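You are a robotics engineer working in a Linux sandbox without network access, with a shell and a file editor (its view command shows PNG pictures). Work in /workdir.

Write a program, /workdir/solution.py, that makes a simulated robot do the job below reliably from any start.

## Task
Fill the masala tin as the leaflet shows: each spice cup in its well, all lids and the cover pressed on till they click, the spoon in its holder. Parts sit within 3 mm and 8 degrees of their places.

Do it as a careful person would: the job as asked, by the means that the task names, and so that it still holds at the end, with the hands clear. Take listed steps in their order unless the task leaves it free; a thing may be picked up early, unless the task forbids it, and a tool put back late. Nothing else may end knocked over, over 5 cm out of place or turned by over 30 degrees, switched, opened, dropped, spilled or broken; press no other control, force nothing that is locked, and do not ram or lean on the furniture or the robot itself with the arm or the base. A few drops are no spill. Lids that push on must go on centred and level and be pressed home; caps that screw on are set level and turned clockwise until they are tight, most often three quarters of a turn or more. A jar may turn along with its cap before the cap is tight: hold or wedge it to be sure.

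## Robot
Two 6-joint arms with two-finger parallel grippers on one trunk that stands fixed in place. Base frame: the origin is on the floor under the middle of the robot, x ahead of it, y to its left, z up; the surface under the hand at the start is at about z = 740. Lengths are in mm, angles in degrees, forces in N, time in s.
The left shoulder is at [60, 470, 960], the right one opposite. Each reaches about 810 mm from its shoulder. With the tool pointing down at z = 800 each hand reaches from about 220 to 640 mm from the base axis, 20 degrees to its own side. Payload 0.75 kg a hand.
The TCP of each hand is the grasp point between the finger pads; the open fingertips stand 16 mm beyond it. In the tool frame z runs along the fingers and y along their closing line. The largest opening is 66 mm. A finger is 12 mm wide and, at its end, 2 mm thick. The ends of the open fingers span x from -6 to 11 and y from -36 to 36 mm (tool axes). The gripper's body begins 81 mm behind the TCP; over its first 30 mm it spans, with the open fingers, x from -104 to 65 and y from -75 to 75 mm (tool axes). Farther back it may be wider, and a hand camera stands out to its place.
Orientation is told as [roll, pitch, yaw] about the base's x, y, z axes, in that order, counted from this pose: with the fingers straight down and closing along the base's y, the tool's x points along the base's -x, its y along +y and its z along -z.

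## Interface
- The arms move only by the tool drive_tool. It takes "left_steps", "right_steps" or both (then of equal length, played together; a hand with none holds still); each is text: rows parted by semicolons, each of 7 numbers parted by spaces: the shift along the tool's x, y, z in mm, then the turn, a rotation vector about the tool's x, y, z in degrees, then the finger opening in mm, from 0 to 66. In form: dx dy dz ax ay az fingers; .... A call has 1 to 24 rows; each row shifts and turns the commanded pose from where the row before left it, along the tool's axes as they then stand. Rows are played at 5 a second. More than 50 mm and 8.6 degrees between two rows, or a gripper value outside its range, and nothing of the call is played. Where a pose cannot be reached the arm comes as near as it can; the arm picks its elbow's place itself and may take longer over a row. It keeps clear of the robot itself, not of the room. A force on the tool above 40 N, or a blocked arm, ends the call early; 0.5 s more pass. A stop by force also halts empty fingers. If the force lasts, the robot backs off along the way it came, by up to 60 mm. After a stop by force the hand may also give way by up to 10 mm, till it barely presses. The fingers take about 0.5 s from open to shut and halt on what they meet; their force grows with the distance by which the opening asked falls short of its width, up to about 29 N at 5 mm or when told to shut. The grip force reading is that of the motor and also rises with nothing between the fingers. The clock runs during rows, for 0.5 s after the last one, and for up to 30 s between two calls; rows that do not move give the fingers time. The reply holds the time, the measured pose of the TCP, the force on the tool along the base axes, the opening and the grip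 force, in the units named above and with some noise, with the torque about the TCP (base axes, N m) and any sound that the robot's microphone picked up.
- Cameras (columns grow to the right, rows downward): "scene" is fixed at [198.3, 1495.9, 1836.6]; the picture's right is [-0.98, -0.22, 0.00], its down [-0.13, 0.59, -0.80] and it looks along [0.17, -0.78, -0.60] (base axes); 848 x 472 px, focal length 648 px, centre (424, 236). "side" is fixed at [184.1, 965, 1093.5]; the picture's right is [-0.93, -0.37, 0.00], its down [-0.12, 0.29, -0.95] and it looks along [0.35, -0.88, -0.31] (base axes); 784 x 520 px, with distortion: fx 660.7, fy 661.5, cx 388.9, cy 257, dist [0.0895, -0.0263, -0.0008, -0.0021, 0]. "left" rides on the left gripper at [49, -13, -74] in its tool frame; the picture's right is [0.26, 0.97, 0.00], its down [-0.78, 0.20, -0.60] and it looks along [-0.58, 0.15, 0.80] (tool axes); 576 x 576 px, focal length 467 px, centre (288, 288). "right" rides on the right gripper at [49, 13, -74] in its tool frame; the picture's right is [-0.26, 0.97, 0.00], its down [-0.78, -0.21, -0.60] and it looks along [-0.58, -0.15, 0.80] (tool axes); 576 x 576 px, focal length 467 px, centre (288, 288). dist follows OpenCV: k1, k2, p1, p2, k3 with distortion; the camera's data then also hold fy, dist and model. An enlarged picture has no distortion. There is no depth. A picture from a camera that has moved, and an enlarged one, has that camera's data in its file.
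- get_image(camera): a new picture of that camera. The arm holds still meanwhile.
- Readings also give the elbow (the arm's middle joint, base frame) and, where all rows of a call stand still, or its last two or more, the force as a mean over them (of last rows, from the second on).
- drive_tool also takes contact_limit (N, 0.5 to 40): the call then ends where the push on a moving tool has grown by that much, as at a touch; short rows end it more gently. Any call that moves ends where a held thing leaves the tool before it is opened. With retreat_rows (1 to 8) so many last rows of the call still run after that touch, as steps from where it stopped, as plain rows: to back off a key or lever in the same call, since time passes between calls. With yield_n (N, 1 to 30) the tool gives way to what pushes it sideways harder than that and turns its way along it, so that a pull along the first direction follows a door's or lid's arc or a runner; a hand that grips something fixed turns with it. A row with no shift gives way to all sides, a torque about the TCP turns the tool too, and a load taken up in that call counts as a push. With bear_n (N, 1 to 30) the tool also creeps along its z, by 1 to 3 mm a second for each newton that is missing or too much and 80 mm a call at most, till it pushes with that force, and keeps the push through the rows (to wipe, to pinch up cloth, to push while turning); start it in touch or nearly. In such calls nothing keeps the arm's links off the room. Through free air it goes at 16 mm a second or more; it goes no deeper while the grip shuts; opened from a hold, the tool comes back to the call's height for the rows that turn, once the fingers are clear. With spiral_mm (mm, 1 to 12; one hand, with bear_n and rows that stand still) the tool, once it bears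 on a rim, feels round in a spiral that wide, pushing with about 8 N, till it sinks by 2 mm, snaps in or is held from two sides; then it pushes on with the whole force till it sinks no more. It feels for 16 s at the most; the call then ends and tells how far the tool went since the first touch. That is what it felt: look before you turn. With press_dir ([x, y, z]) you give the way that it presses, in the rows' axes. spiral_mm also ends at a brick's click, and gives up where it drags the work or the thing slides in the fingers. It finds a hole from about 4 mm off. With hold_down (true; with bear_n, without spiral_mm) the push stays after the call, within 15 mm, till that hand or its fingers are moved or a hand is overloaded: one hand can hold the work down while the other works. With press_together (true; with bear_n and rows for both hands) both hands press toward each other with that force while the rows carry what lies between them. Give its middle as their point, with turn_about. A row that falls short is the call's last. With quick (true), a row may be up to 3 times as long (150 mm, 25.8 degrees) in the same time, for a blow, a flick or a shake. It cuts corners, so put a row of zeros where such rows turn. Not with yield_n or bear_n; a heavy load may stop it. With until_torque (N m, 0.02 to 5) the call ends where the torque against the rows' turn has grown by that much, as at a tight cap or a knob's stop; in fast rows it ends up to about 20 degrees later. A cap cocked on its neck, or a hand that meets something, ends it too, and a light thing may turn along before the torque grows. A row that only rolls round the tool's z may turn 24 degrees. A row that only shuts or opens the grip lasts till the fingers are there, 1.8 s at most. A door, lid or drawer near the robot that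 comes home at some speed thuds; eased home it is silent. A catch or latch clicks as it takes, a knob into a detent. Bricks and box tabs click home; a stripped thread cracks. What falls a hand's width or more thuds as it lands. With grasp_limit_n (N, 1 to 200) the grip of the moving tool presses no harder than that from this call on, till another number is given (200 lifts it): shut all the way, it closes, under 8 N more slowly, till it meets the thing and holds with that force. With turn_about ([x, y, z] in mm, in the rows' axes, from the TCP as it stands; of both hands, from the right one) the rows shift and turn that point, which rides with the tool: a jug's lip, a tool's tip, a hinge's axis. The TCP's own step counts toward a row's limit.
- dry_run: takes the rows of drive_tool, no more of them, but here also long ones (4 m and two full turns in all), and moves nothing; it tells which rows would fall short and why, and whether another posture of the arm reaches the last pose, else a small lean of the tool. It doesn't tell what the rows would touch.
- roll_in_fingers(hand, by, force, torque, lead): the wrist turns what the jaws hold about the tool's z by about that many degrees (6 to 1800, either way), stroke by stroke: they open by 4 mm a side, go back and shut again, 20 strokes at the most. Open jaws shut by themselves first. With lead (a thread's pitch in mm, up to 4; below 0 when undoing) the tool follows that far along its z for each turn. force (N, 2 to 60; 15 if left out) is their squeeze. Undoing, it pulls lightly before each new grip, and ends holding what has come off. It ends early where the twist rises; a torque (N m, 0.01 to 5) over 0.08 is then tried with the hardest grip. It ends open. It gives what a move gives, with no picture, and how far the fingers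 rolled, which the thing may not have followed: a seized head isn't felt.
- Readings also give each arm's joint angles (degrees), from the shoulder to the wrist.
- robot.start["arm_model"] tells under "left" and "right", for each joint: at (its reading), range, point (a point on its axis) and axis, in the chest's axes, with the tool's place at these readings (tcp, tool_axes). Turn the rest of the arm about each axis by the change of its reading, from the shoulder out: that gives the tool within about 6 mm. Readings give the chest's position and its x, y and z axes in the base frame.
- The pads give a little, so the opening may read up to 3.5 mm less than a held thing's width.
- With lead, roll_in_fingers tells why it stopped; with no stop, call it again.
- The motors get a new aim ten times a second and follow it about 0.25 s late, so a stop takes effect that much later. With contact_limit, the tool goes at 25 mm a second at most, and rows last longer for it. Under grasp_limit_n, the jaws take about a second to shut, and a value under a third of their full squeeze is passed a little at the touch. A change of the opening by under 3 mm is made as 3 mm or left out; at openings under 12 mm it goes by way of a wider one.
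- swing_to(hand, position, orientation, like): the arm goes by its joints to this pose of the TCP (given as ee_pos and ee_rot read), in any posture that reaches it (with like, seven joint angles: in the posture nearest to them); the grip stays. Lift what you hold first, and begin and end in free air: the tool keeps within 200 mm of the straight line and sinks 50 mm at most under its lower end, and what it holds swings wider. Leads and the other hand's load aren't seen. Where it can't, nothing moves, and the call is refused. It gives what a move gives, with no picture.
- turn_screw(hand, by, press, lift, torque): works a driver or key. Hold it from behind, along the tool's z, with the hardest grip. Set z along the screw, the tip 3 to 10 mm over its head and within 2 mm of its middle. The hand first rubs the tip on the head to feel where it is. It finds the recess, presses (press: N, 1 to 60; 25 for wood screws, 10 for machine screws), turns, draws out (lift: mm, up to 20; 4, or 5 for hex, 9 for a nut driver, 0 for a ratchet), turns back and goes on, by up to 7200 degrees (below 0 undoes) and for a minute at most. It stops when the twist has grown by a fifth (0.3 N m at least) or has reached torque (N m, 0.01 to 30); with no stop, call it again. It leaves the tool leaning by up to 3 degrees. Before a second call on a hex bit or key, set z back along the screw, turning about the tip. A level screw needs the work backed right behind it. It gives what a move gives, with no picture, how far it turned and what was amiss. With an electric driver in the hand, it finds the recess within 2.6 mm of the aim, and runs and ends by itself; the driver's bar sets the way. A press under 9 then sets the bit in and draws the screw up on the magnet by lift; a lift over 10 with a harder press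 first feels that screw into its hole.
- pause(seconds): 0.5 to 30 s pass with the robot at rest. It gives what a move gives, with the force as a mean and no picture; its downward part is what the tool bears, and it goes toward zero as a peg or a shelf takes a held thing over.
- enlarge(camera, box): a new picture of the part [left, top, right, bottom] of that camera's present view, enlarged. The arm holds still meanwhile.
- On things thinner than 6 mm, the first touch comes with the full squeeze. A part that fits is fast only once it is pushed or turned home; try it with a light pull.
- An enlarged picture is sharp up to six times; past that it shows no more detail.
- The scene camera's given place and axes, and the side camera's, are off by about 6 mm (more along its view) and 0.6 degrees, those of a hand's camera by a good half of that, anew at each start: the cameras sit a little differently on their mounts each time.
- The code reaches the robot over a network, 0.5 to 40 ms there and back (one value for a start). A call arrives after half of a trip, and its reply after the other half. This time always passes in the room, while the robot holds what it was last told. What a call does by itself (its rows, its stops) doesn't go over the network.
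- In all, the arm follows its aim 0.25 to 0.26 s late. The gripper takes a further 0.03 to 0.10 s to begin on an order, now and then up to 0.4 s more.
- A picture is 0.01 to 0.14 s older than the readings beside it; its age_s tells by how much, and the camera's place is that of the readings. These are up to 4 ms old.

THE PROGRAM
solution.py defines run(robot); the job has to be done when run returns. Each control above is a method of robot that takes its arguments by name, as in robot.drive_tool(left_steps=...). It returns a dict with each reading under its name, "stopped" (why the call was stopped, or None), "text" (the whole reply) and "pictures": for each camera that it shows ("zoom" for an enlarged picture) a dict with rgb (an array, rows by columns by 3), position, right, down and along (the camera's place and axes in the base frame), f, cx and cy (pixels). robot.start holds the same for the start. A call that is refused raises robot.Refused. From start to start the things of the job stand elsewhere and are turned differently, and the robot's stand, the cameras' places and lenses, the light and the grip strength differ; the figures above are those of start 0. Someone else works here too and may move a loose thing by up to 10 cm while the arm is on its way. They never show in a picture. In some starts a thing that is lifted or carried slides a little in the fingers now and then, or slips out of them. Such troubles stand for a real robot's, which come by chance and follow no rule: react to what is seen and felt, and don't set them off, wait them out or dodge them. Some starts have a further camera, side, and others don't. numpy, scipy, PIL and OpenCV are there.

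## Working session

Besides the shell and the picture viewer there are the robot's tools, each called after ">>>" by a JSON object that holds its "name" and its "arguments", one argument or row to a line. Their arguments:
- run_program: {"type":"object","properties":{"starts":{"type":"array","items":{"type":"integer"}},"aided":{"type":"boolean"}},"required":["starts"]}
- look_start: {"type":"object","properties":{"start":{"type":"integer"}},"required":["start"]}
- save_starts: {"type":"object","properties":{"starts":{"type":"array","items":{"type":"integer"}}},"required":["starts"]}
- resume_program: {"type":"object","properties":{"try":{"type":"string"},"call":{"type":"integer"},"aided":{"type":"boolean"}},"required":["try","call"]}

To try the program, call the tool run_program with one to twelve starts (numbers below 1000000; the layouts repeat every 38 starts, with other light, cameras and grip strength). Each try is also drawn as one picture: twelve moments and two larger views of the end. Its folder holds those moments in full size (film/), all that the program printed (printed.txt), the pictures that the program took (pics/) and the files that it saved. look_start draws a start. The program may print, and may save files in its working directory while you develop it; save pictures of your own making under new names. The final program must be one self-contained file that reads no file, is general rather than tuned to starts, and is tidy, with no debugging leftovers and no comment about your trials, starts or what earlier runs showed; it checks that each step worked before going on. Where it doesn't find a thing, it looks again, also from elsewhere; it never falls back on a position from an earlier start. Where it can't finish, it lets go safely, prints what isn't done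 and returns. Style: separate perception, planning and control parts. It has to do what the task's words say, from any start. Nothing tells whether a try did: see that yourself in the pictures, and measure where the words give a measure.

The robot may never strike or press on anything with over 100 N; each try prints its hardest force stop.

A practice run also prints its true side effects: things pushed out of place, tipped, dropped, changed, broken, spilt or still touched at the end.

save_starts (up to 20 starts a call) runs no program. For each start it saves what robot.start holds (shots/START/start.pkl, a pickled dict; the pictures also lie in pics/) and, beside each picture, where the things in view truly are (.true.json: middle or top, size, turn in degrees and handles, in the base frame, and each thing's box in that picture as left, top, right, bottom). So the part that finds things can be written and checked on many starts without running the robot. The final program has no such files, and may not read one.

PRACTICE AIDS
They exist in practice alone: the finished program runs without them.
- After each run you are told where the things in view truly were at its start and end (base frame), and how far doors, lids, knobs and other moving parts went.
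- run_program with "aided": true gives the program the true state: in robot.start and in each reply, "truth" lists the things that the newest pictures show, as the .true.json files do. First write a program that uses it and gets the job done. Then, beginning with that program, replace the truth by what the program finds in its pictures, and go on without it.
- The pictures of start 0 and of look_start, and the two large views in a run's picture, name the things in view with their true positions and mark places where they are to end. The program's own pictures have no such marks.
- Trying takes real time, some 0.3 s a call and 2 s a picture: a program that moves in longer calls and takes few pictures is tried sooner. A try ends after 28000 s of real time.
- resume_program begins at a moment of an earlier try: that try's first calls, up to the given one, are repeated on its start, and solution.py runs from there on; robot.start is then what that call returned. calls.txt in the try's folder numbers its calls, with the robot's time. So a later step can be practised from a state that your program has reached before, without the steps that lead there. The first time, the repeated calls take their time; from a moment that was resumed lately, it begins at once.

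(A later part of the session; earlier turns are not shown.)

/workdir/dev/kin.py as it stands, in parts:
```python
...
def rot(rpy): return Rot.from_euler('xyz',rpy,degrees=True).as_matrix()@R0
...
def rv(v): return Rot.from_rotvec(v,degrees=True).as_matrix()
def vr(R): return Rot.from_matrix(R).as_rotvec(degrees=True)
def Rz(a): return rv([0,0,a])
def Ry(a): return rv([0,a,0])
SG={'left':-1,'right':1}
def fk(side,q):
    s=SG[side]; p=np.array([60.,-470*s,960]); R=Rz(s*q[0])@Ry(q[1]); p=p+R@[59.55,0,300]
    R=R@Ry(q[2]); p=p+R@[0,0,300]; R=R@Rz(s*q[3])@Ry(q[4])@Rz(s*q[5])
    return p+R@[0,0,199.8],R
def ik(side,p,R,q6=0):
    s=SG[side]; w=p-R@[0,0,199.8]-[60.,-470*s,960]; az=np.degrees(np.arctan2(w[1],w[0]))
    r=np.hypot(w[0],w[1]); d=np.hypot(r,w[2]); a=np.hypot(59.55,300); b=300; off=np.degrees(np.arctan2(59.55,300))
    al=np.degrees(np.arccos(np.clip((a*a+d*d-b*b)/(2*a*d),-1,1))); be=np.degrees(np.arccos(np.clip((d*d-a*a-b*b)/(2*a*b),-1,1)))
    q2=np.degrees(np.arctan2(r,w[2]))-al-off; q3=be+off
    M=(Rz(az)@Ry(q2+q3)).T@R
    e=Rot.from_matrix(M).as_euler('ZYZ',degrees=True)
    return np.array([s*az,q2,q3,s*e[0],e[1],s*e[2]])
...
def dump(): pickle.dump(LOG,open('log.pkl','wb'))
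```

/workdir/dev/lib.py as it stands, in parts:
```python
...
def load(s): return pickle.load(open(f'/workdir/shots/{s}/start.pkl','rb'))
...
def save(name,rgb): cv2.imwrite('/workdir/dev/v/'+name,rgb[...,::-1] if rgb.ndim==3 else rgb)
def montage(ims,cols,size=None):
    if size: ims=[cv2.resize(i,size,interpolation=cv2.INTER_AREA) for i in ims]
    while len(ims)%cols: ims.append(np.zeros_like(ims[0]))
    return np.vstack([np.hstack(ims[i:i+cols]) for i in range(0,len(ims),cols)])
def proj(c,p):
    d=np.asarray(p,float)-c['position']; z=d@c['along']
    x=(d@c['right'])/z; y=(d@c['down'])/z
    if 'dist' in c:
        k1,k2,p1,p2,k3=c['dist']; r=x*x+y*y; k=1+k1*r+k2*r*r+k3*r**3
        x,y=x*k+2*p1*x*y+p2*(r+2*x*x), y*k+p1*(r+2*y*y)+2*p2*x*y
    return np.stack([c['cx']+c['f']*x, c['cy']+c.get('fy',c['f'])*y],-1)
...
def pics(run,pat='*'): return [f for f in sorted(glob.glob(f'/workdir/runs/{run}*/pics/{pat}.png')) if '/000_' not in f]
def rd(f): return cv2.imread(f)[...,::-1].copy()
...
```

View /workdir/dev/v/z.png

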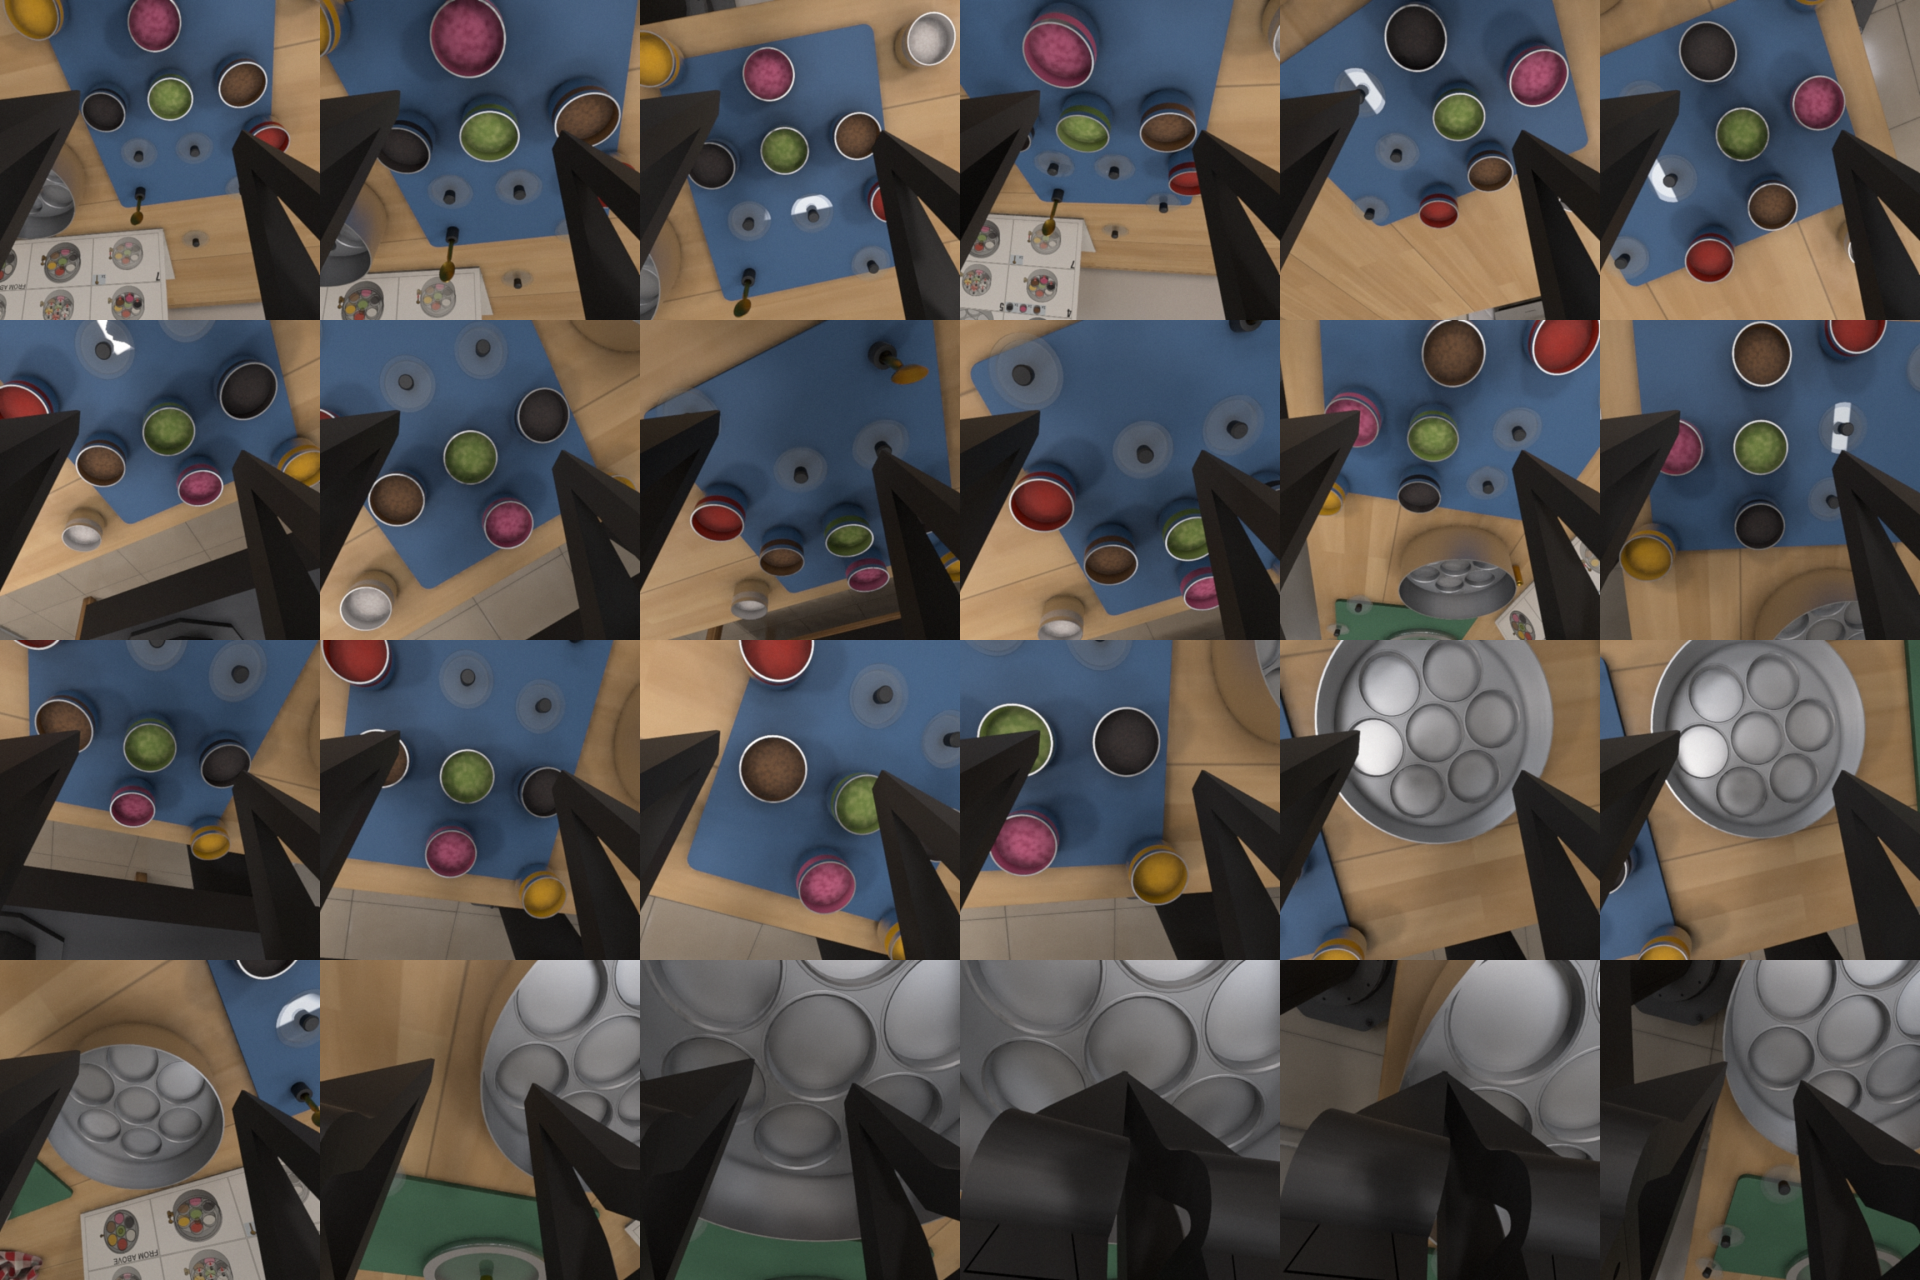

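View /workdir/dev/v/z2.png

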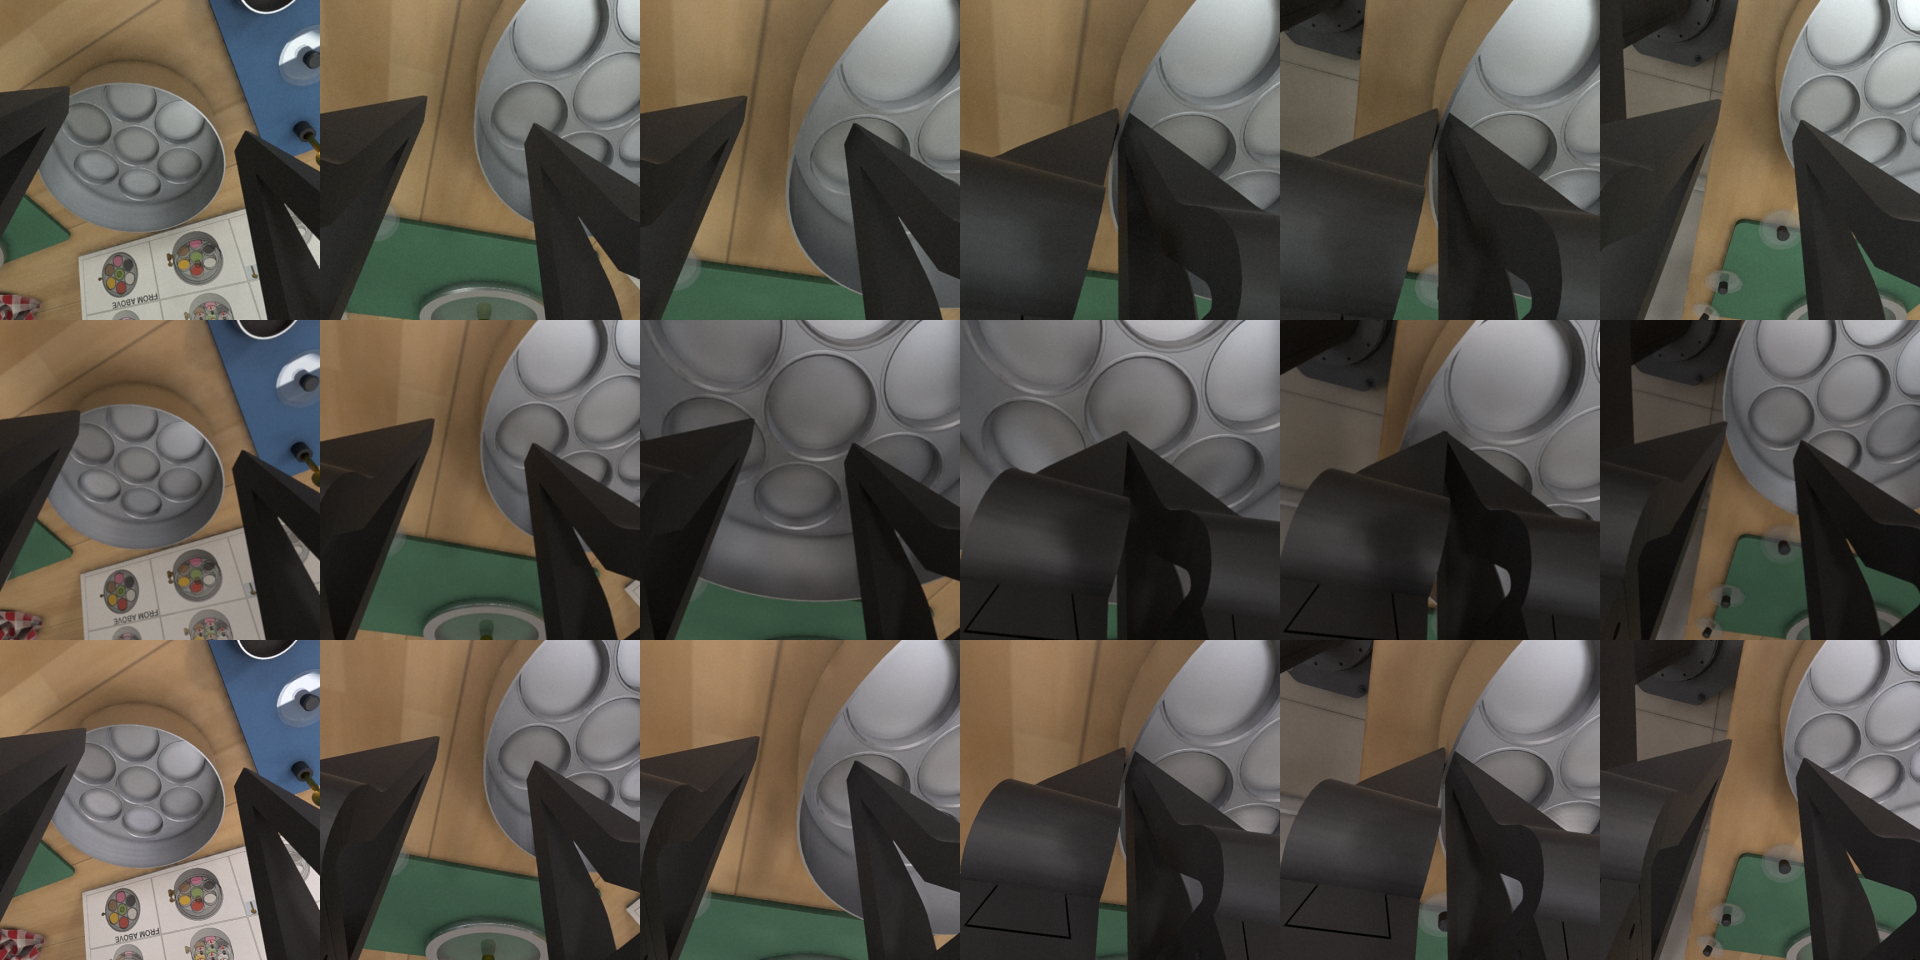

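```bash
cd /workdir/dev; python3 -c "
from lib import *
a=[rd(x) for x in pics('006_start38','*left')];b=[rd(x) for x in pics('006_start76','*left')]
up=lambda i,x,y,n: cv2.resize(i[y:y+n,x:x+n],(600,600),interpolation=cv2.INTER_CUBIC)
save('z.png',montage([up(a[1],160,0,330),up(b[16],60,0,430),up(b[20],250,0,320),up(a[8],100,280,290),up(b[14],140,20,400),up(a[2],430,0,140)],3))
"
```

```text
(no output)
```

View /workdir/dev/v/z.png

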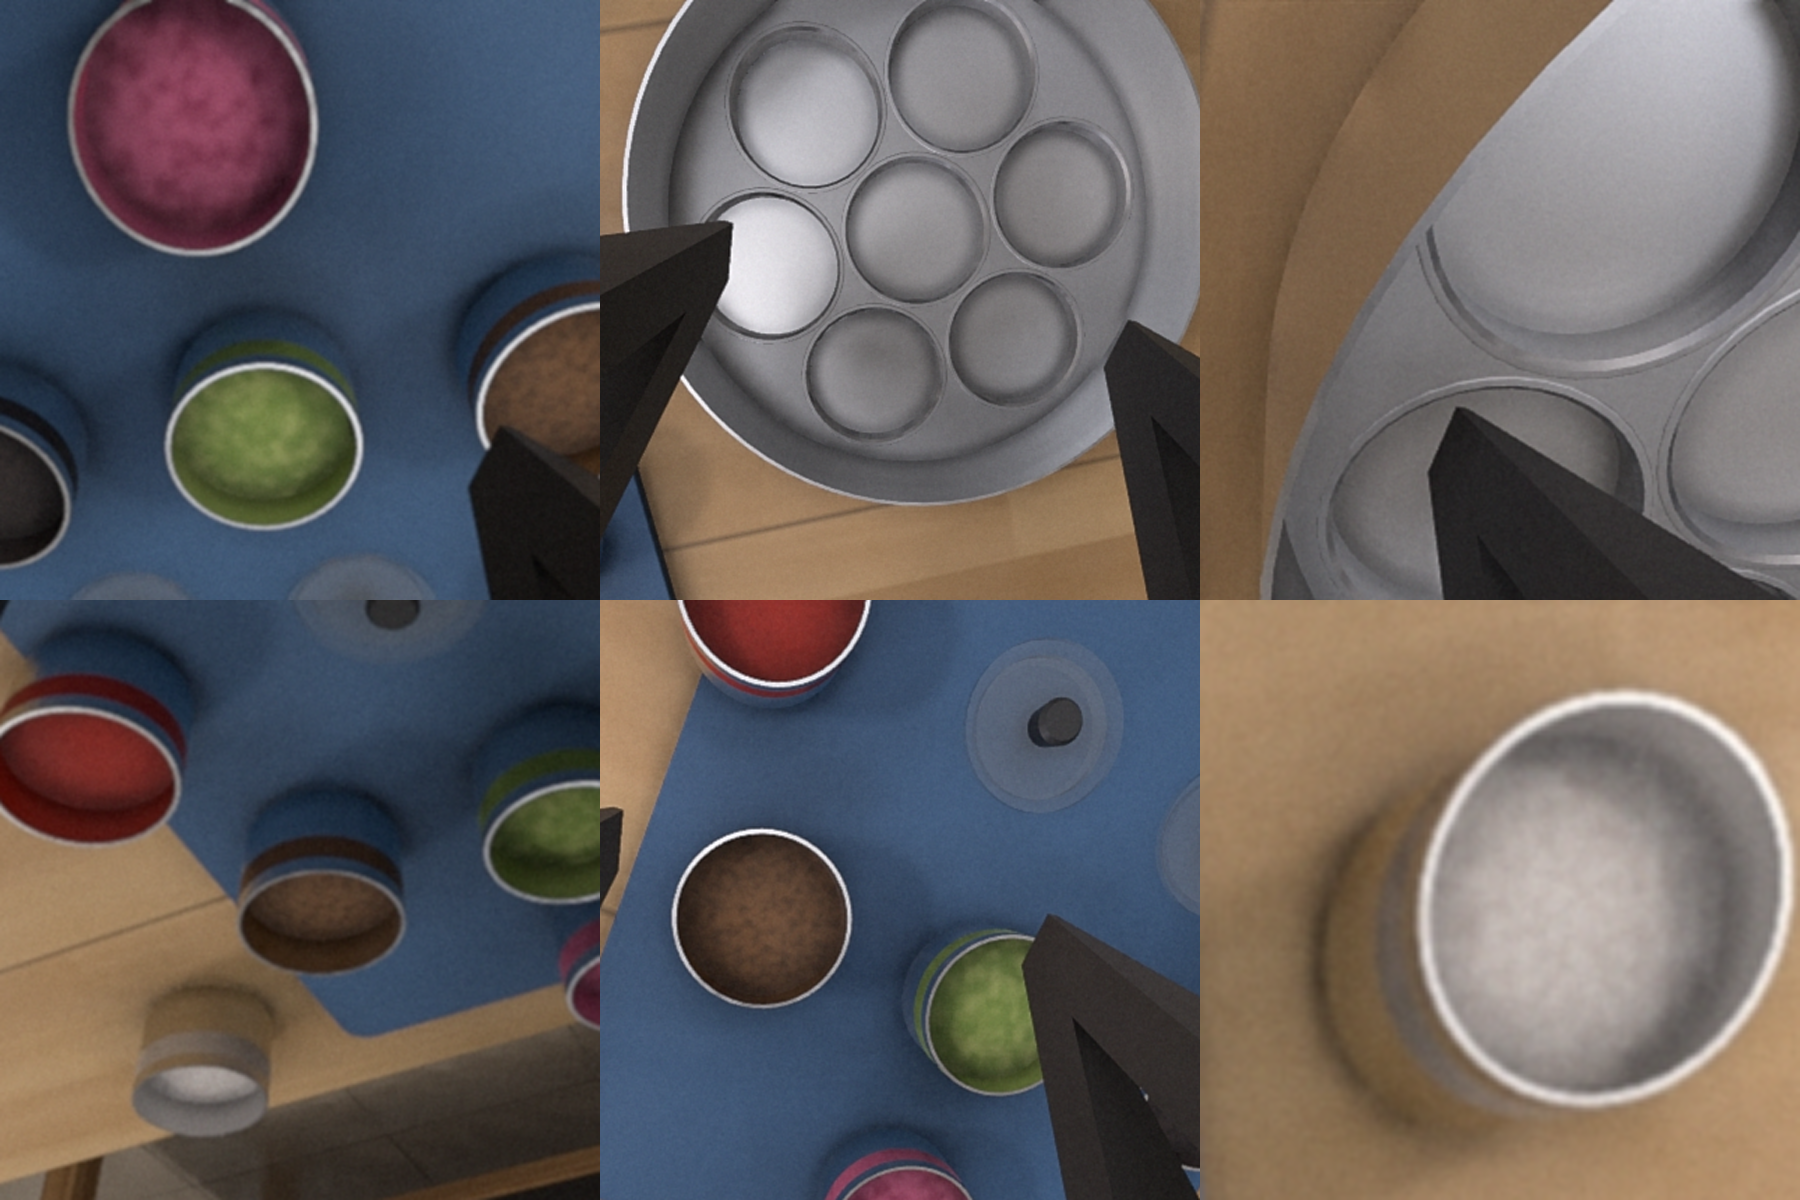

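```bash
cd /workdir/dev; cat > calib1.py <<'E'
from lib import *; from kin import *
from scipy.optimize import least_squares
from scipy.ndimage import map_coordinates as mc
def camR(c): 
    M=np.stack([c['right'],c['down'],c['along']],1); u,s,v=np.linalg.svd(M); return u@v
def pj(R,p,P,f=466.6):
    d=(P-p)@R; return 287.5+f*d[...,:2]/np.maximum(d[...,2:],1)
def ring(c,r,n=72):
    a=np.arange(n)*2*np.pi/n; return np.array(c)+r*np.stack([np.cos(a),np.sin(a),0*a],1)
out={}
for s in (0,38,76):
  L=pickle.load(open('../runs/006_start%d/log.pkl'%s,'rb')); res=[]; ims=[]
  for l in L[:16]:
    c=l['pic']; R=camR(c); p=c['position']; g=c['rgb'].min(2).astype('float32')
    cups=[np.array(t['centre'])+[0,0,18] for t in l['truth'] if t['name'].endswith('cup')]
    P=np.vstack([ring(x,26.3) for x in cups]); P2=np.vstack([ring(x,27.3) for x in cups])
    top=np.sqrt(cv2.morphologyEx(cv2.GaussianBlur(g,(0,0),.8),cv2.MORPH_TOPHAT,np.ones((9,9))))
    tb=cv2.GaussianBlur(top,(0,0),2); tb-=cv2.GaussianBlur(top,(0,0),8); best=(-1e9,)
    for az in np.arange(-6,7,1.5):
      for dz in (-10,0,10):
       for ax in np.arange(-7,7.1,.7):
        for ay in np.arange(-7,7.1,.7):
          Rr=R@rv([ax,ay,az]); u=pj(Rr,p+[0,0,dz],P[::2]); sc=mc(tb,u.T[::-1],order=0).sum()
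          if sc>best[0]: best=(sc,Rr,p+[0,0,dz])
    _,R1,p1=best
    for w in (10,6,4,3,3):
      u=pj(R1,p1,P); n=pj(R1,p1,P2)-u; n/=np.linalg.norm(n,axis=1)[:,None]+1e-9
      t=np.arange(-w,w+.1,.25); pr=mc(cv2.GaussianBlur(top**2,(0,0),1),(u[:,None]+n[:,None]*t[:,None]).transpose(2,0,1)[::-1],order=1)
      ok=pr.max(1)>20; m=(u+n*t[pr.argmax(1)][:,None])[ok]
      f=lambda x:((pj(R1@rv(x[:3]),p1+x[3:],P[ok])-m)*n[ok]).sum(1)
      r=least_squares(f,np.zeros(6),loss='cauchy',f_scale=1); R1=R1@rv(r.x[:3]); p1=p1+r.x[3:]
    rd_=l['read']; tp=np.array(rd_['left_ee_pos']); tR=rot(rd_['left_ee_rot'])
    D=R1@R.T; tcp=p1+D@(tp-p); q=ik('left',tp,tR)
    print(s,ok.sum(),'%.2f'%np.median(abs(r.fun)),'rot',vr(D).round(1),'tcp',(tcp-tp).round(1),'q',q.round(0),'dq',(ik('left',tcp,D@tR)-q).round(2))
    res.append((tp,tR,p,R,p1,R1,l['cmd'],np.median(abs(r.fun))))
    im=c['rgb'].copy()
    for x in pj(R1,p1,P): cv2.circle(im,tuple(np.clip(x,-999,999).round().astype(int)),1,(255,0,0),-1)
    ims.append(im)
  out[s]=res; save('c%d.png'%s,montage(ims,4,(400,400)))
  print(tR.T@(p-tp),tR.T@R)
pickle.dump(out,open('calib1.pkl','wb'))
E
np=1 python3 -c "
import numpy as np; np.set_printoptions(suppress=True,linewidth=200); exec(open('calib1.py').read())"
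```

```text
0 328 0.25 rot [-1.9  0.1 -0.7] tcp [ 1.  -3.6 -3.2] q [ 26.  -7. 110.  -0.  78.   1.] dq [-0.61  0.15  0.5   1.81 -1.34 -1.7 ]
0 246 0.26 rot [-1.6 -0.2 -0.1] tcp [ 1.  -3.1 -4. ] q [ 26.  -0. 122.  -0.  58.   0.] dq [-0.47  0.3   0.55  1.69 -1.71 -1.45]
0 406 0.25 rot [-2.4  0.1 -0.4] tcp [-1.4 -2.5 -5.1] q [ 24.  16.  87.   0. 101.   0.] dq [-0.51 -0.37  1.33  1.74 -1.81 -1.45]
0 289 0.27 rot [-1.1 -0.3  0.1] tcp [ 2.6 -2.8 -1.9] q [ 21. -19. 144.  -0.  40.   0.] dq [-0.34  0.61  0.1   1.48 -1.39 -1.15]
0 326 0.26 rot [-2.   0.  -0.4] tcp [-1.8 -3.2 -4.3] q [33. 11. 97. -0. 72. 80.] dq [-0.33 -0.35  1.37  1.8  -2.05 -1.37]
0 374 0.25 rot [-2.  -0.9  0.1] tcp [ 0.9 -3.9 -2.5] q [13. 12. 99. 23. 79. 62.] dq [-0.3  -0.13  1.09  1.94 -1.72 -1.75]
0 374 0.26 rot [-2.1 -0.4 -0.5] tcp [-1.  -4.5 -4.4] q [ 22.  21.  83.  -0.  77. 160.] dq [-0.23 -0.39  1.5   1.89 -2.22 -1.23]
0 359 0.25 rot [-1.2 -1.   0.1] tcp [ 1.8 -3.7 -1.2] q [ 17.  -1. 117.  16.  43. 145.] dq [ 0.07  0.05  0.71  1.77 -1.96 -1.19]
0 364 0.24 rot [-2.2 -0.4 -0.8] tcp [-1.2 -2.6 -4.8] q [ 17.  49.  43.   0.  88. 160.] dq [-0.42 -1.28  3.36  2.   -3.12 -1.35]
0 270 0.25 rot [-1.8 -0.7 -0.2] tcp [ 0.9 -2.5 -3.6] q [ 12.  30.  79.   4.  62. 157.] dq [-0.41 -0.11  1.13  2.05 -2.01 -1.51]
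0 287 0.25 rot [-1.8 -0.7 -0.3] tcp [ 2.7 -3.3 -3.7] q [ 12.   2. 109.   0.  69. -80.] dq [-0.48  0.23  0.49  1.76 -1.71 -1.49]
0 331 0.25 rot [-1.6  0.9 -0.4] tcp [-0.3 -3.  -6.4] q [ 35.  10. 102. -24.  78. -61.] dq [-0.44  0.33  0.35  1.57 -1.39 -1.06]
0 336 0.25 rot [-2.2 -0.7 -0.5] tcp [ 0.  -4.1 -4. ] q [  19.   18.   87.   -0.   75. -160.] dq [-0.36 -0.43  1.46  1.98 -2.37 -1.37]
0 316 0.26 rot [-1.6 -0.6 -0.3] tcp [ 0.5 -3.5 -2.4] q [  26.   -2.  118.  -15.   42. -146.] dq [-0.21 -0.07  0.8   1.32 -2.12 -0.66]
0 232 0.27 rot [-1.5 -0.8  0. ] tcp [ 1.3 -2.2 -3.2] q [  17.   -2.  129.  -20.   32. -139.] dq [-0.42  0.22  0.71  1.26 -2.32 -0.61]
0 258 0.26 rot [-1.5 -0.1 -0. ] tcp [ 0.2 -3.6 -3.6] q [  38.    4.  122.  -19.   33. -141.] dq [-0.11  0.39  0.51  0.91 -2.03 -0.15]
[ 48.1325847  -14.00726499 -75.3765933 ] [[ 0.25595627 -0.77533313 -0.5773603 ]
 [ 0.96668817  0.20491495  0.15337485]
 [-0.00060685 -0.59738463  0.80195463]]
38 337 0.25 rot [-1.6 -0.  -0.9] tcp [-3.5 -1.3  4.1] q [ 27.  -7. 110.   0.  78.   0.] dq [-0.41 -1.1   0.39  1.45  0.01 -1.58]
38 263 0.25 rot [-1.4 -0.1 -0.3] tcp [-3.  -0.4  3.5] q [ 27.  -0. 122.   0.  58.   0.] dq [-0.47 -1.17  0.65  1.45 -0.13 -1.52]
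38 397 0.25 rot [-2.2  0.  -0.6] tcp [-2.7 -1.6  2.8] q [ 24.  16.  87.   0. 101.  -0.] dq [-0.41 -1.01  0.72  1.47 -0.54 -1.53]
38 280 0.26 rot [-0.8 -0.5  0. ] tcp [-3.8  0.1  3.8] q [ 21. -19. 143.   0.  40.   0.] dq [-0.17 -1.71  0.69  0.88  0.28 -0.69]
38 321 0.26 rot [-1.6  0.2 -0.6] tcp [-2.5 -4.6  3. ] q [33. 12. 96.  0. 72. 80.] dq [ 0.01 -0.55  0.2   1.56 -0.37 -1.09]
38 368 0.25 rot [-1.9 -0.8 -0.2] tcp [ 2.2 -2.1  5.5] q [13. 12. 99. 23. 79. 62.] dq [-0.51 -0.41 -0.2   1.54 -0.05 -1.39]
38 360 0.25 rot [-2.2 -0.4 -0.7] tcp [ 2.6 -1.6  3.2] q [ 22.  20.  84.   1.  76. 160.] dq [-0.8  -0.33 -0.08  2.01 -0.72 -2.  ]
38 367 0.25 rot [-1.2 -1.  -0.1] tcp [3.5 1.2 6.7] q [ 17.  -1. 117.  16.  43. 145.] dq [-0.89 -0.55 -0.26  1.85 -0.1  -1.99]
38 260 0.25 rot [-2.5 -0.5 -0.9] tcp [2.6 0.9 2.8] q [ 17.  49.  43.   1.  88. 160.] dq [-0.95 -0.66  0.76  2.23 -1.2  -1.96]
38 235 0.25 rot [-2.3 -0.8 -0.3] tcp [3.8 2.5 4.5] q [ 12.  30.  79.   4.  62. 157.] dq [-1.24 -0.41  0.06  2.61 -0.7  -2.52]
38 299 0.26 rot [-1.7 -0.9 -0.5] tcp [0.2 3.5 3.3] q [ 12.   2. 109.   0.  69. -80.] dq [-1.44 -1.02  0.62  1.63 -0.73 -2.53]
38 324 0.26 rot [-1.7  0.7 -0.7] tcp [-2.9  1.2  1.2] q [ 35.  10. 102. -23.  79. -61.] dq [-0.68 -1.18  0.88  1.48 -0.84 -1.81]
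38 333 0.25 rot [-2.4 -0.7 -0.7] tcp [3.1 1.6 3.1] q [  19.   18.   87.   -0.   76. -160.] dq [-1.24 -0.62  0.34  2.1  -1.12 -2.46]
38 324 0.25 rot [-1.6 -0.6 -0.5] tcp [0.4 2.5 4.9] q [  26.   -2.  118.  -15.   42. -146.] dq [-1.28 -1.2   0.59  2.5  -1.12 -2.92]
38 238 0.27 rot [-1.5 -0.7 -0.3] tcp [1.1 3.3 4.3] q [  17.   -2.  129.  -19.   32. -140.] dq [-1.55 -1.02  0.37  3.15 -1.07 -3.77]
38 240 0.27 rot [-1.5 -0.1 -0.3] tcp [0.8 1.9 4.2] q [  38.    4.  122.  -19.   33. -141.] dq [-1.05 -1.01  0.5   2.48 -0.96 -2.78]
[ 48.6763526  -11.29492104 -75.01904729] [[ 0.2567134  -0.77550754 -0.57678963]
 [ 0.96648682  0.20524218  0.15420398]
 [-0.00120478 -0.59704581  0.80220624]]
76 326 0.25 rot [-2.3  0.  -0.9] tcp [-6.2 -2.8  6.8] q [ 27.  -7. 110.  -0.  78.   0.] dq [-0.37 -1.7   0.5   2.13  0.22 -1.76]
76 263 0.25 rot [-2.1 -0.1 -0.4] tcp [-5.7 -2.4  6.3] q [ 27.  -1. 122.  -0.  58.   0.] dq [-0.32 -1.93  0.95  2.19  0.02 -1.84]
76 398 0.25 rot [-2.9  0.1 -0.5] tcp [-3.9 -4.   6. ] q [ 24.  16.  87.  -0. 101.   0.] dq [-0.36 -1.32  0.5   2.16 -0.22 -1.48]
76 283 0.25 rot [-1.4 -0.5 -0.2] tcp [-6.7 -1.7  6.5] q [ 21. -19. 143.  -0.  41.   0.] dq [ 0.02 -2.67  0.88  1.7   0.82 -1.15]
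76 359 0.26 rot [-1.8 -0.1 -0.6] tcp [-3.1 -5.8  6.1] q [33. 11. 97. -0. 72. 80.] dq [ 0.2  -0.92  0.09  1.57 -0.25 -0.91]
76 374 0.25 rot [-1.9 -1.3 -0. ] tcp [ 1.6 -2.6  8.5] q [13. 12. 99. 23. 79. 62.] dq [-0.39 -1.   -0.03  1.53 -0.21 -1.13]
76 390 0.26 rot [-1.6 -0.2 -0.8] tcp [ 1.9 -1.4  6.3] q [ 22.  20.  83.   0.  77. 160.] dq [-0.56 -0.38 -0.64  1.48  0.23 -1.68]
76 378 0.25 rot [-0.6 -0.9  0.1] tcp [1.2 1.9 9.6] q [ 17.  -1. 117.  15.  43. 145.] dq [-0.57 -1.14 -0.32  0.61  0.56 -0.71]
76 375 0.25 rot [-1.7 -0.1 -1. ] tcp [2.3 0.7 5. ] q [ 17.  50.  42.   0.  89. 160.] dq [-0.71 -0.07 -0.81  1.62  0.28 -1.76]
76 286 0.25 rot [-1.3 -0.5 -0.4] tcp [2.4 1.7 7.1] q [ 12.  31.  79.   4.  63. 157.] dq [-0.77 -0.49 -0.46  1.52  0.34 -1.7 ]
76 298 0.26 rot [-2.2 -0.2 -0.6] tcp [-3.   3.   6.3] q [ 12.   2. 109.   0.  68. -80.] dq [-1.6  -1.38  0.46  2.27  0.42 -3.  ]
76 339 0.26 rot [-1.9  1.5 -0.6] tcp [-5.8 -0.4  4.5] q [ 35.  10. 102. -24.  79. -61.] dq [-0.56 -1.4   0.37  2.28  0.3  -2.29]
76 336 0.25 rot [-1.9 -0.2 -0.7] tcp [1.4 2.3 6.4] q [  18.   18.   87.   -0.   75. -160.] dq [-1.15 -0.71 -0.16  1.85  0.1  -2.35]
76 324 0.26 rot [-1.2 -0.1 -0.4] tcp [-2.7  3.1  7.8] q [  26.   -2.  118.  -15.   42. -145.] dq [-1.01 -1.69  0.36  2.41  0.28 -2.8 ]
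76 238 0.29 rot [-1.2 -0.2 -0.1] tcp [-2.6  4.   7.4] q [  17.   -2.  129.  -20.   32. -138.] dq [-1.33 -1.81  0.41  3.2   0.29 -3.72]
76 245 0.26 rot [-0.9  0.3 -0.2] tcp [-2.   2.3  7.5] q [  38.    4.  122.  -20.   33. -140.] dq [-0.66 -1.54  0.24  2.5   0.56 -2.67]
[ 49.56463333 -12.6860419  -73.89331136] [[ 0.25597453 -0.77694479 -0.57518156]
 [ 0.96668225  0.20476514  0.15361205]
 [-0.00157095 -0.59533858  0.8034734 ]]
```

```bash
cd /workdir/dev; echo "np.set_printoptions(suppress=True,linewidth=200,precision=2)" >> lib.py; cat > calib2.py <<'E'
from lib import *; from kin import *
from scipy.optimize import least_squares
for s in range(8):
    st=load(s); o=[]
    for k in SG:
        c=st['pictures'][k]; tR=rot(st[k+'_ee_rot']); o+= [tR.T@(c['position']-st[k+'_ee_pos']),(tR.T@c['along']).round(3)*100]
    print(s,*o)
out=pickle.load(open('calib1.pkl','rb'))
for s in out: print(np.array([r[1].T@(r[2]-r[0]) for r in out[s]]).T)
def chain(q,x):
    s=-1; R=rv(x[0:3]); p=np.array([60.,470,880])+x[3:6]+R@[0,0,80]; P=[];A=[]
    R=R@Rz(s*q[0]); R=R@rv([x[22],0,0]); P.append(p);A.append(R[:,1]); R=R@Ry(q[1]); p=p+R@[59.55,0,300+x[23]]
    P.append(p);A.append(R[:,1]); R=R@Ry(q[2]); p=p+R@[0,0,300+x[24]]; P.append(p);A.append(s*R[:,2]); R=R@Rz(s*q[3]); P.append(p);A.append(R[:,1]); R=R@Ry(q[4])@Rz(s*q[5])
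    return p+R@[0,0,199.8],R,P,A
def grav(q):
    p,R,P,A=chain(q,np.zeros(40)); h=P[2]+R[:,2]*75
    M=[((P[0]+P[1])/2,.8),((P[1]+P[2])/2,.75),(h,.7)]
    t=lambda i,ms:sum(np.cross(c-P[i],[0,0,-9.81e-3*m])@A[i] for c,m in ms)
    return np.array([0,t(0,M),t(1,M[1:]),t(2,M[2:]),t(3,M[2:]),0])
def fit(res,sig,show=False):
    qs=[ik('left',r[0],r[1]) for r in res]; gs=[grav(q) for q in qs]
    sg=[np.sign(qs[i]-qs[i-1]) for i in range(len(qs))]
    def f(x):
        o=[]
        for r,q,g,d in zip(res,qs,gs,sg):
            p,R,_,_=chain(q+x[6:12]+g*np.r_[0,x[18:22],0]+d*x[25:31],x)
            cp=p+R@(r[1].T@(r[2]-r[0])+x[12:15]); cR=R@rv(x[15:18])@r[1].T@r[3]
            tip=np.array([0,-15,110.])
            o+=list((cp+cR@tip-r[4]-r[5]@tip)/.5)+list(vr(cR@r[5].T)/.2)
        return np.r_[o,x/sig]
    r=least_squares(f,np.zeros(len(sig))); e=r.fun[:-len(sig)].reshape(-1,6)*[.5,.5,.5,.2,.2,.2]; x=r.x
    print('  rms',np.sqrt((e**2).mean(0)),'base',x[:6],'off',x[6:12],'mount',x[12:18],'grav',x[18:22],x[22:])
    if show: print(e)
z=1e-4
for name,sig in [('joint',[z]*6+[3]*6+[3]*3+[.4]*3+[1]*4+[z]*9),('base',[3]*3+[20]*3+[3]*6+[3]*3+[.4]*3+[1]*4+[z]*9),('all',[3]*3+[20]*3+[3]*6+[3]*3+[.4]*3+[1]*4+[1,3,3]+[.3]*6)]:
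    print(name)
    for s in out: fit(out[s],np.array(sig))
E
python3 calib2.py
```

```text
0 [ 49.65 -11.64 -75.16] [-57.6  15.3  80.3] [ 49.28  13.2  -74.18] [-57.7 -15.2  80.2]
1 [ 47.07 -12.68 -74.67] [-57.9  15.2  80.1] [ 47.83  13.16 -74.17] [-57.9 -15.4  80.1]
2 [ 47.05 -12.84 -74.8 ] [-57.5  15.2  80.4] [ 48.3   12.89 -74.11] [-57.7 -15.3  80.3]
3 [ 49.62 -12.61 -74.87] [-57.6  15.4  80.3] [ 48.93  12.61 -74.1 ] [-57.6 -15.1  80.3]
4 [ 50.   -12.59 -74.96] [-57.7  15.3  80.2] [ 50.56  13.22 -72.88] [-57.9 -15.3  80.1]
5 [ 49.5  -11.99 -74.86] [-57.7  15.4  80.2] [ 49.21  12.92 -74.28] [-57.7 -15.1  80.3]
6 [ 50.05 -12.84 -74.85] [-57.8  15.2  80.2] [ 49.    12.54 -73.66] [-57.7 -15.3  80.2]
7 [ 48.75 -11.71 -74.59] [-57.8  15.2  80.2] [ 49.07  12.98 -74.1 ] [-57.8 -15.2  80.2]
[[ 49.98  49.83  49.95  49.6   48.07  48.51  47.16  47.7   47.23  47.2   49.67  49.75  47.64  47.99  48.41  48.13]
 [-12.04 -12.16 -12.4  -11.73 -11.52 -11.1  -13.27 -13.09 -13.42 -13.48 -14.19 -14.02 -14.39 -14.31 -14.41 -14.01]
 [-75.16 -74.95 -74.38 -75.24 -75.01 -75.28 -75.17 -75.28 -74.75 -75.15 -75.1  -74.52 -75.03 -75.14 -75.23 -75.38]]
[[ 48.34  48.83  48.94  48.48  50.19  50.36  49.1   49.16  49.    48.68  47.29  47.97  47.76  48.19  48.26  48.68]
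 [-14.25 -14.3  -14.26 -14.27 -13.18 -13.25 -11.52 -11.13 -11.45 -10.98 -13.37 -13.16 -11.44 -11.25 -11.6  -11.29]
 [-74.65 -75.   -75.   -74.93 -74.81 -74.34 -74.92 -74.37 -74.83 -74.71 -74.66 -75.62 -74.91 -74.94 -75.34 -75.02]]
[[ 47.29  47.58  47.75  47.35  48.42  48.79  49.47  49.79  49.7   49.63  48.    48.34  49.47  49.6   49.56  49.56]
 [-13.08 -13.06 -13.14 -13.31 -13.92 -14.29 -12.83 -13.14 -12.66 -13.04 -11.78 -11.85 -12.18 -12.38 -12.09 -12.69]
 [-74.39 -74.73 -74.86 -74.32 -74.43 -74.68 -74.53 -74.12 -74.8  -74.43 -74.68 -74.78 -74.67 -74.14 -74.09 -73.89]]
joint
  rms [0.47 0.6  0.36 0.14 0.12 0.05] base [ 0. -0.  0. -0.  0. -0.] off [-0.38 -0.77  0.39  1.78 -0.95 -1.31] mount [-0.94  1.13  4.32 -0.06  0.26  0.02] grav [ 0.08 -0.01  0.66  0.15] [ 0. -0. -0.  0.  0. -0.  0. -0.  0.]
  rms [0.72 0.71 0.4  0.16 0.16 0.08] base [ 0. -0.  0. -0.  0. -0.] off [-0.77 -1.1   0.53  1.75 -0.92 -1.89] mount [ 2.43 -1.42 -2.28 -0.34  0.32  0.  ] grav [0.09 0.03 1.22 0.39] [ 0. -0. -0.  0.  0. -0.  0.  0. -0.]
  rms [0.57 0.85 0.36 0.15 0.13 0.08] base [-0. -0.  0. -0.  0.  0.] off [-0.58 -1.42  0.61  1.81 -0.87 -1.77] mount [ 3.05 -2.06 -5.36  0.21 -0.07  0.04] grav [0.13 0.08 1.29 0.26] [-0. -0. -0.  0.  0. -0.  0. -0.  0.]
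base
  rms [0.27 0.3  0.26 0.13 0.13 0.06] base [-0.06 -0.08  0.26 -3.77  0.36 -1.01] off [-0.26  0.3  -0.23  1.76 -0.78 -1.45] mount [-0.56  1.2   3.41 -0.1   0.18  0.  ] grav [ 0.02 -0.1  -0.16 -0.03] [-0. -0.  0.  0.  0. -0. -0.  0. -0.]
  rms [0.29 0.36 0.2  0.15 0.12 0.08] base [-0.05 -0.24  0.3  -4.63  3.21  0.51] off [-0.3   0.78 -0.45  1.79 -0.84 -1.69] mount [ 2.77 -1.51 -2.71 -0.34  0.21  0.04] grav [-0.02 -0.05  0.14  0.27] [ 0. -0.  0. -0.  0. -0.  0.  0. -0.]
  rms [0.3  0.33 0.26 0.15 0.13 0.07] base [-0.02  0.17  0.29 -5.29  1.68  0.63] off [-0.29 -0.07 -0.17  1.74 -0.79 -1.73] mount [ 3.4  -2.08 -5.55  0.18 -0.16  0.06] grav [ 0.02 -0.03  0.2   0.25] [-0.  0.  0.  0.  0. -0. -0.  0.  0.]
all
  rms [0.27 0.27 0.22 0.13 0.13 0.06] base [-0.24 -0.08  0.27 -3.66 -0.21  0.21] off [-0.27  0.2  -0.2   1.74 -0.86 -1.47] mount [-0.45  1.21  3.33 -0.09  0.21  0.  ] grav [ 0.02 -0.03  0.    0.24] [ 0.14 -0.8   0.75 -0.    0.03 -0.02 -0.   -0.   -0.  ]
  rms [0.27 0.35 0.17 0.15 0.12 0.08] base [-0.24 -0.28  0.31 -5.27  3.11  1.76] off [-0.31  0.82 -0.64  1.79 -0.91 -1.71] mount [ 2.75 -1.46 -2.28 -0.34  0.23  0.04] grav [-0.02  0.05  0.24  0.49] [ 0.16 -0.12  1.19 -0.01  0.03 -0.01 -0.01  0.   -0.03]
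  rms [0.27 0.32 0.26 0.14 0.12 0.07] base [-0.19  0.09  0.3  -6.28  1.81  2.38] off [-0.3   0.02 -0.53  1.73 -0.89 -1.75] mount [ 3.18 -2.   -4.26  0.19 -0.14  0.05] grav [0.02 0.14 0.28 0.51] [ 0.1   0.53  1.58  0.    0.04  0.   -0.    0.01  0.02]
```

```bash
cd /workdir/dev; cat >> lib.py <<'E'
def cam(f):
    c={k:(np.array(v) if isinstance(v,list) else v) for k,v in json.load(open(f[:-4]+'.json')).items()}; c['rgb']=rd(f); return c
def plane(c,o,a,b,ra,rb,res,grid=10,gain=1):
    A,B=np.meshgrid(np.arange(*ra,res),np.arange(*rb,res))
    u=proj(c,np.array(o)+A[...,None]*a+B[...,None]*b).astype('float32')-.5
    im=cv2.remap(c['rgb'],u[...,0],u[...,1],cv2.INTER_CUBIC); im=np.clip(im*float(gain),0,255).astype('uint8'); ov=im.copy()
    for v in np.arange(np.ceil(ra[0]/grid)*grid,ra[1],grid):
        x=int(round((v-ra[0])/res)); cv2.line(ov,(x,0),(x,9999),(0,255,255) if v else (255,0,0),1); cv2.putText(im,'%d'%v,(x+2,12),0,.35,(255,255,0))
    for v in np.arange(np.ceil(rb[0]/grid)*grid,rb[1],grid):
        y=int(round((v-rb[0])/res)); cv2.line(ov,(0,y),(9999,y),(0,255,255) if v else (255,0,0),1); cv2.putText(im,'%d'%v,(2,y-2),0,.35,(255,255,0))
    return cv2.addWeighted(im,.75,ov,.25,0)
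E
python3 -c "
from lib import *; from kin import *
d='../runs/005_start0/pics/'
p,R=fk('left',np.array([41.9, 59.7, 32.8, -0.3, 88.3, 66.5])+[-.4,0,.3,1.8,-.9,-1.4]); a=plane(cam(d+'073_zoom.png'),p,R[:,0],R[:,2],(-130,90),(-200,40),.25,gain=1.8)
p,R=fk('left',np.array([41.9, 59.6, 33.0, -0.4, 88.1, -22.7])+[-.4,0,.3,1.8,-.9,-1.4]); b=plane(cam(d+'076_zoom.png'),p,R[:,1],R[:,2],(-110,110),(-200,40),.25,gain=1.8)
save('z.png',np.hstack([a,b]))
"
```

```text
(no output)
```

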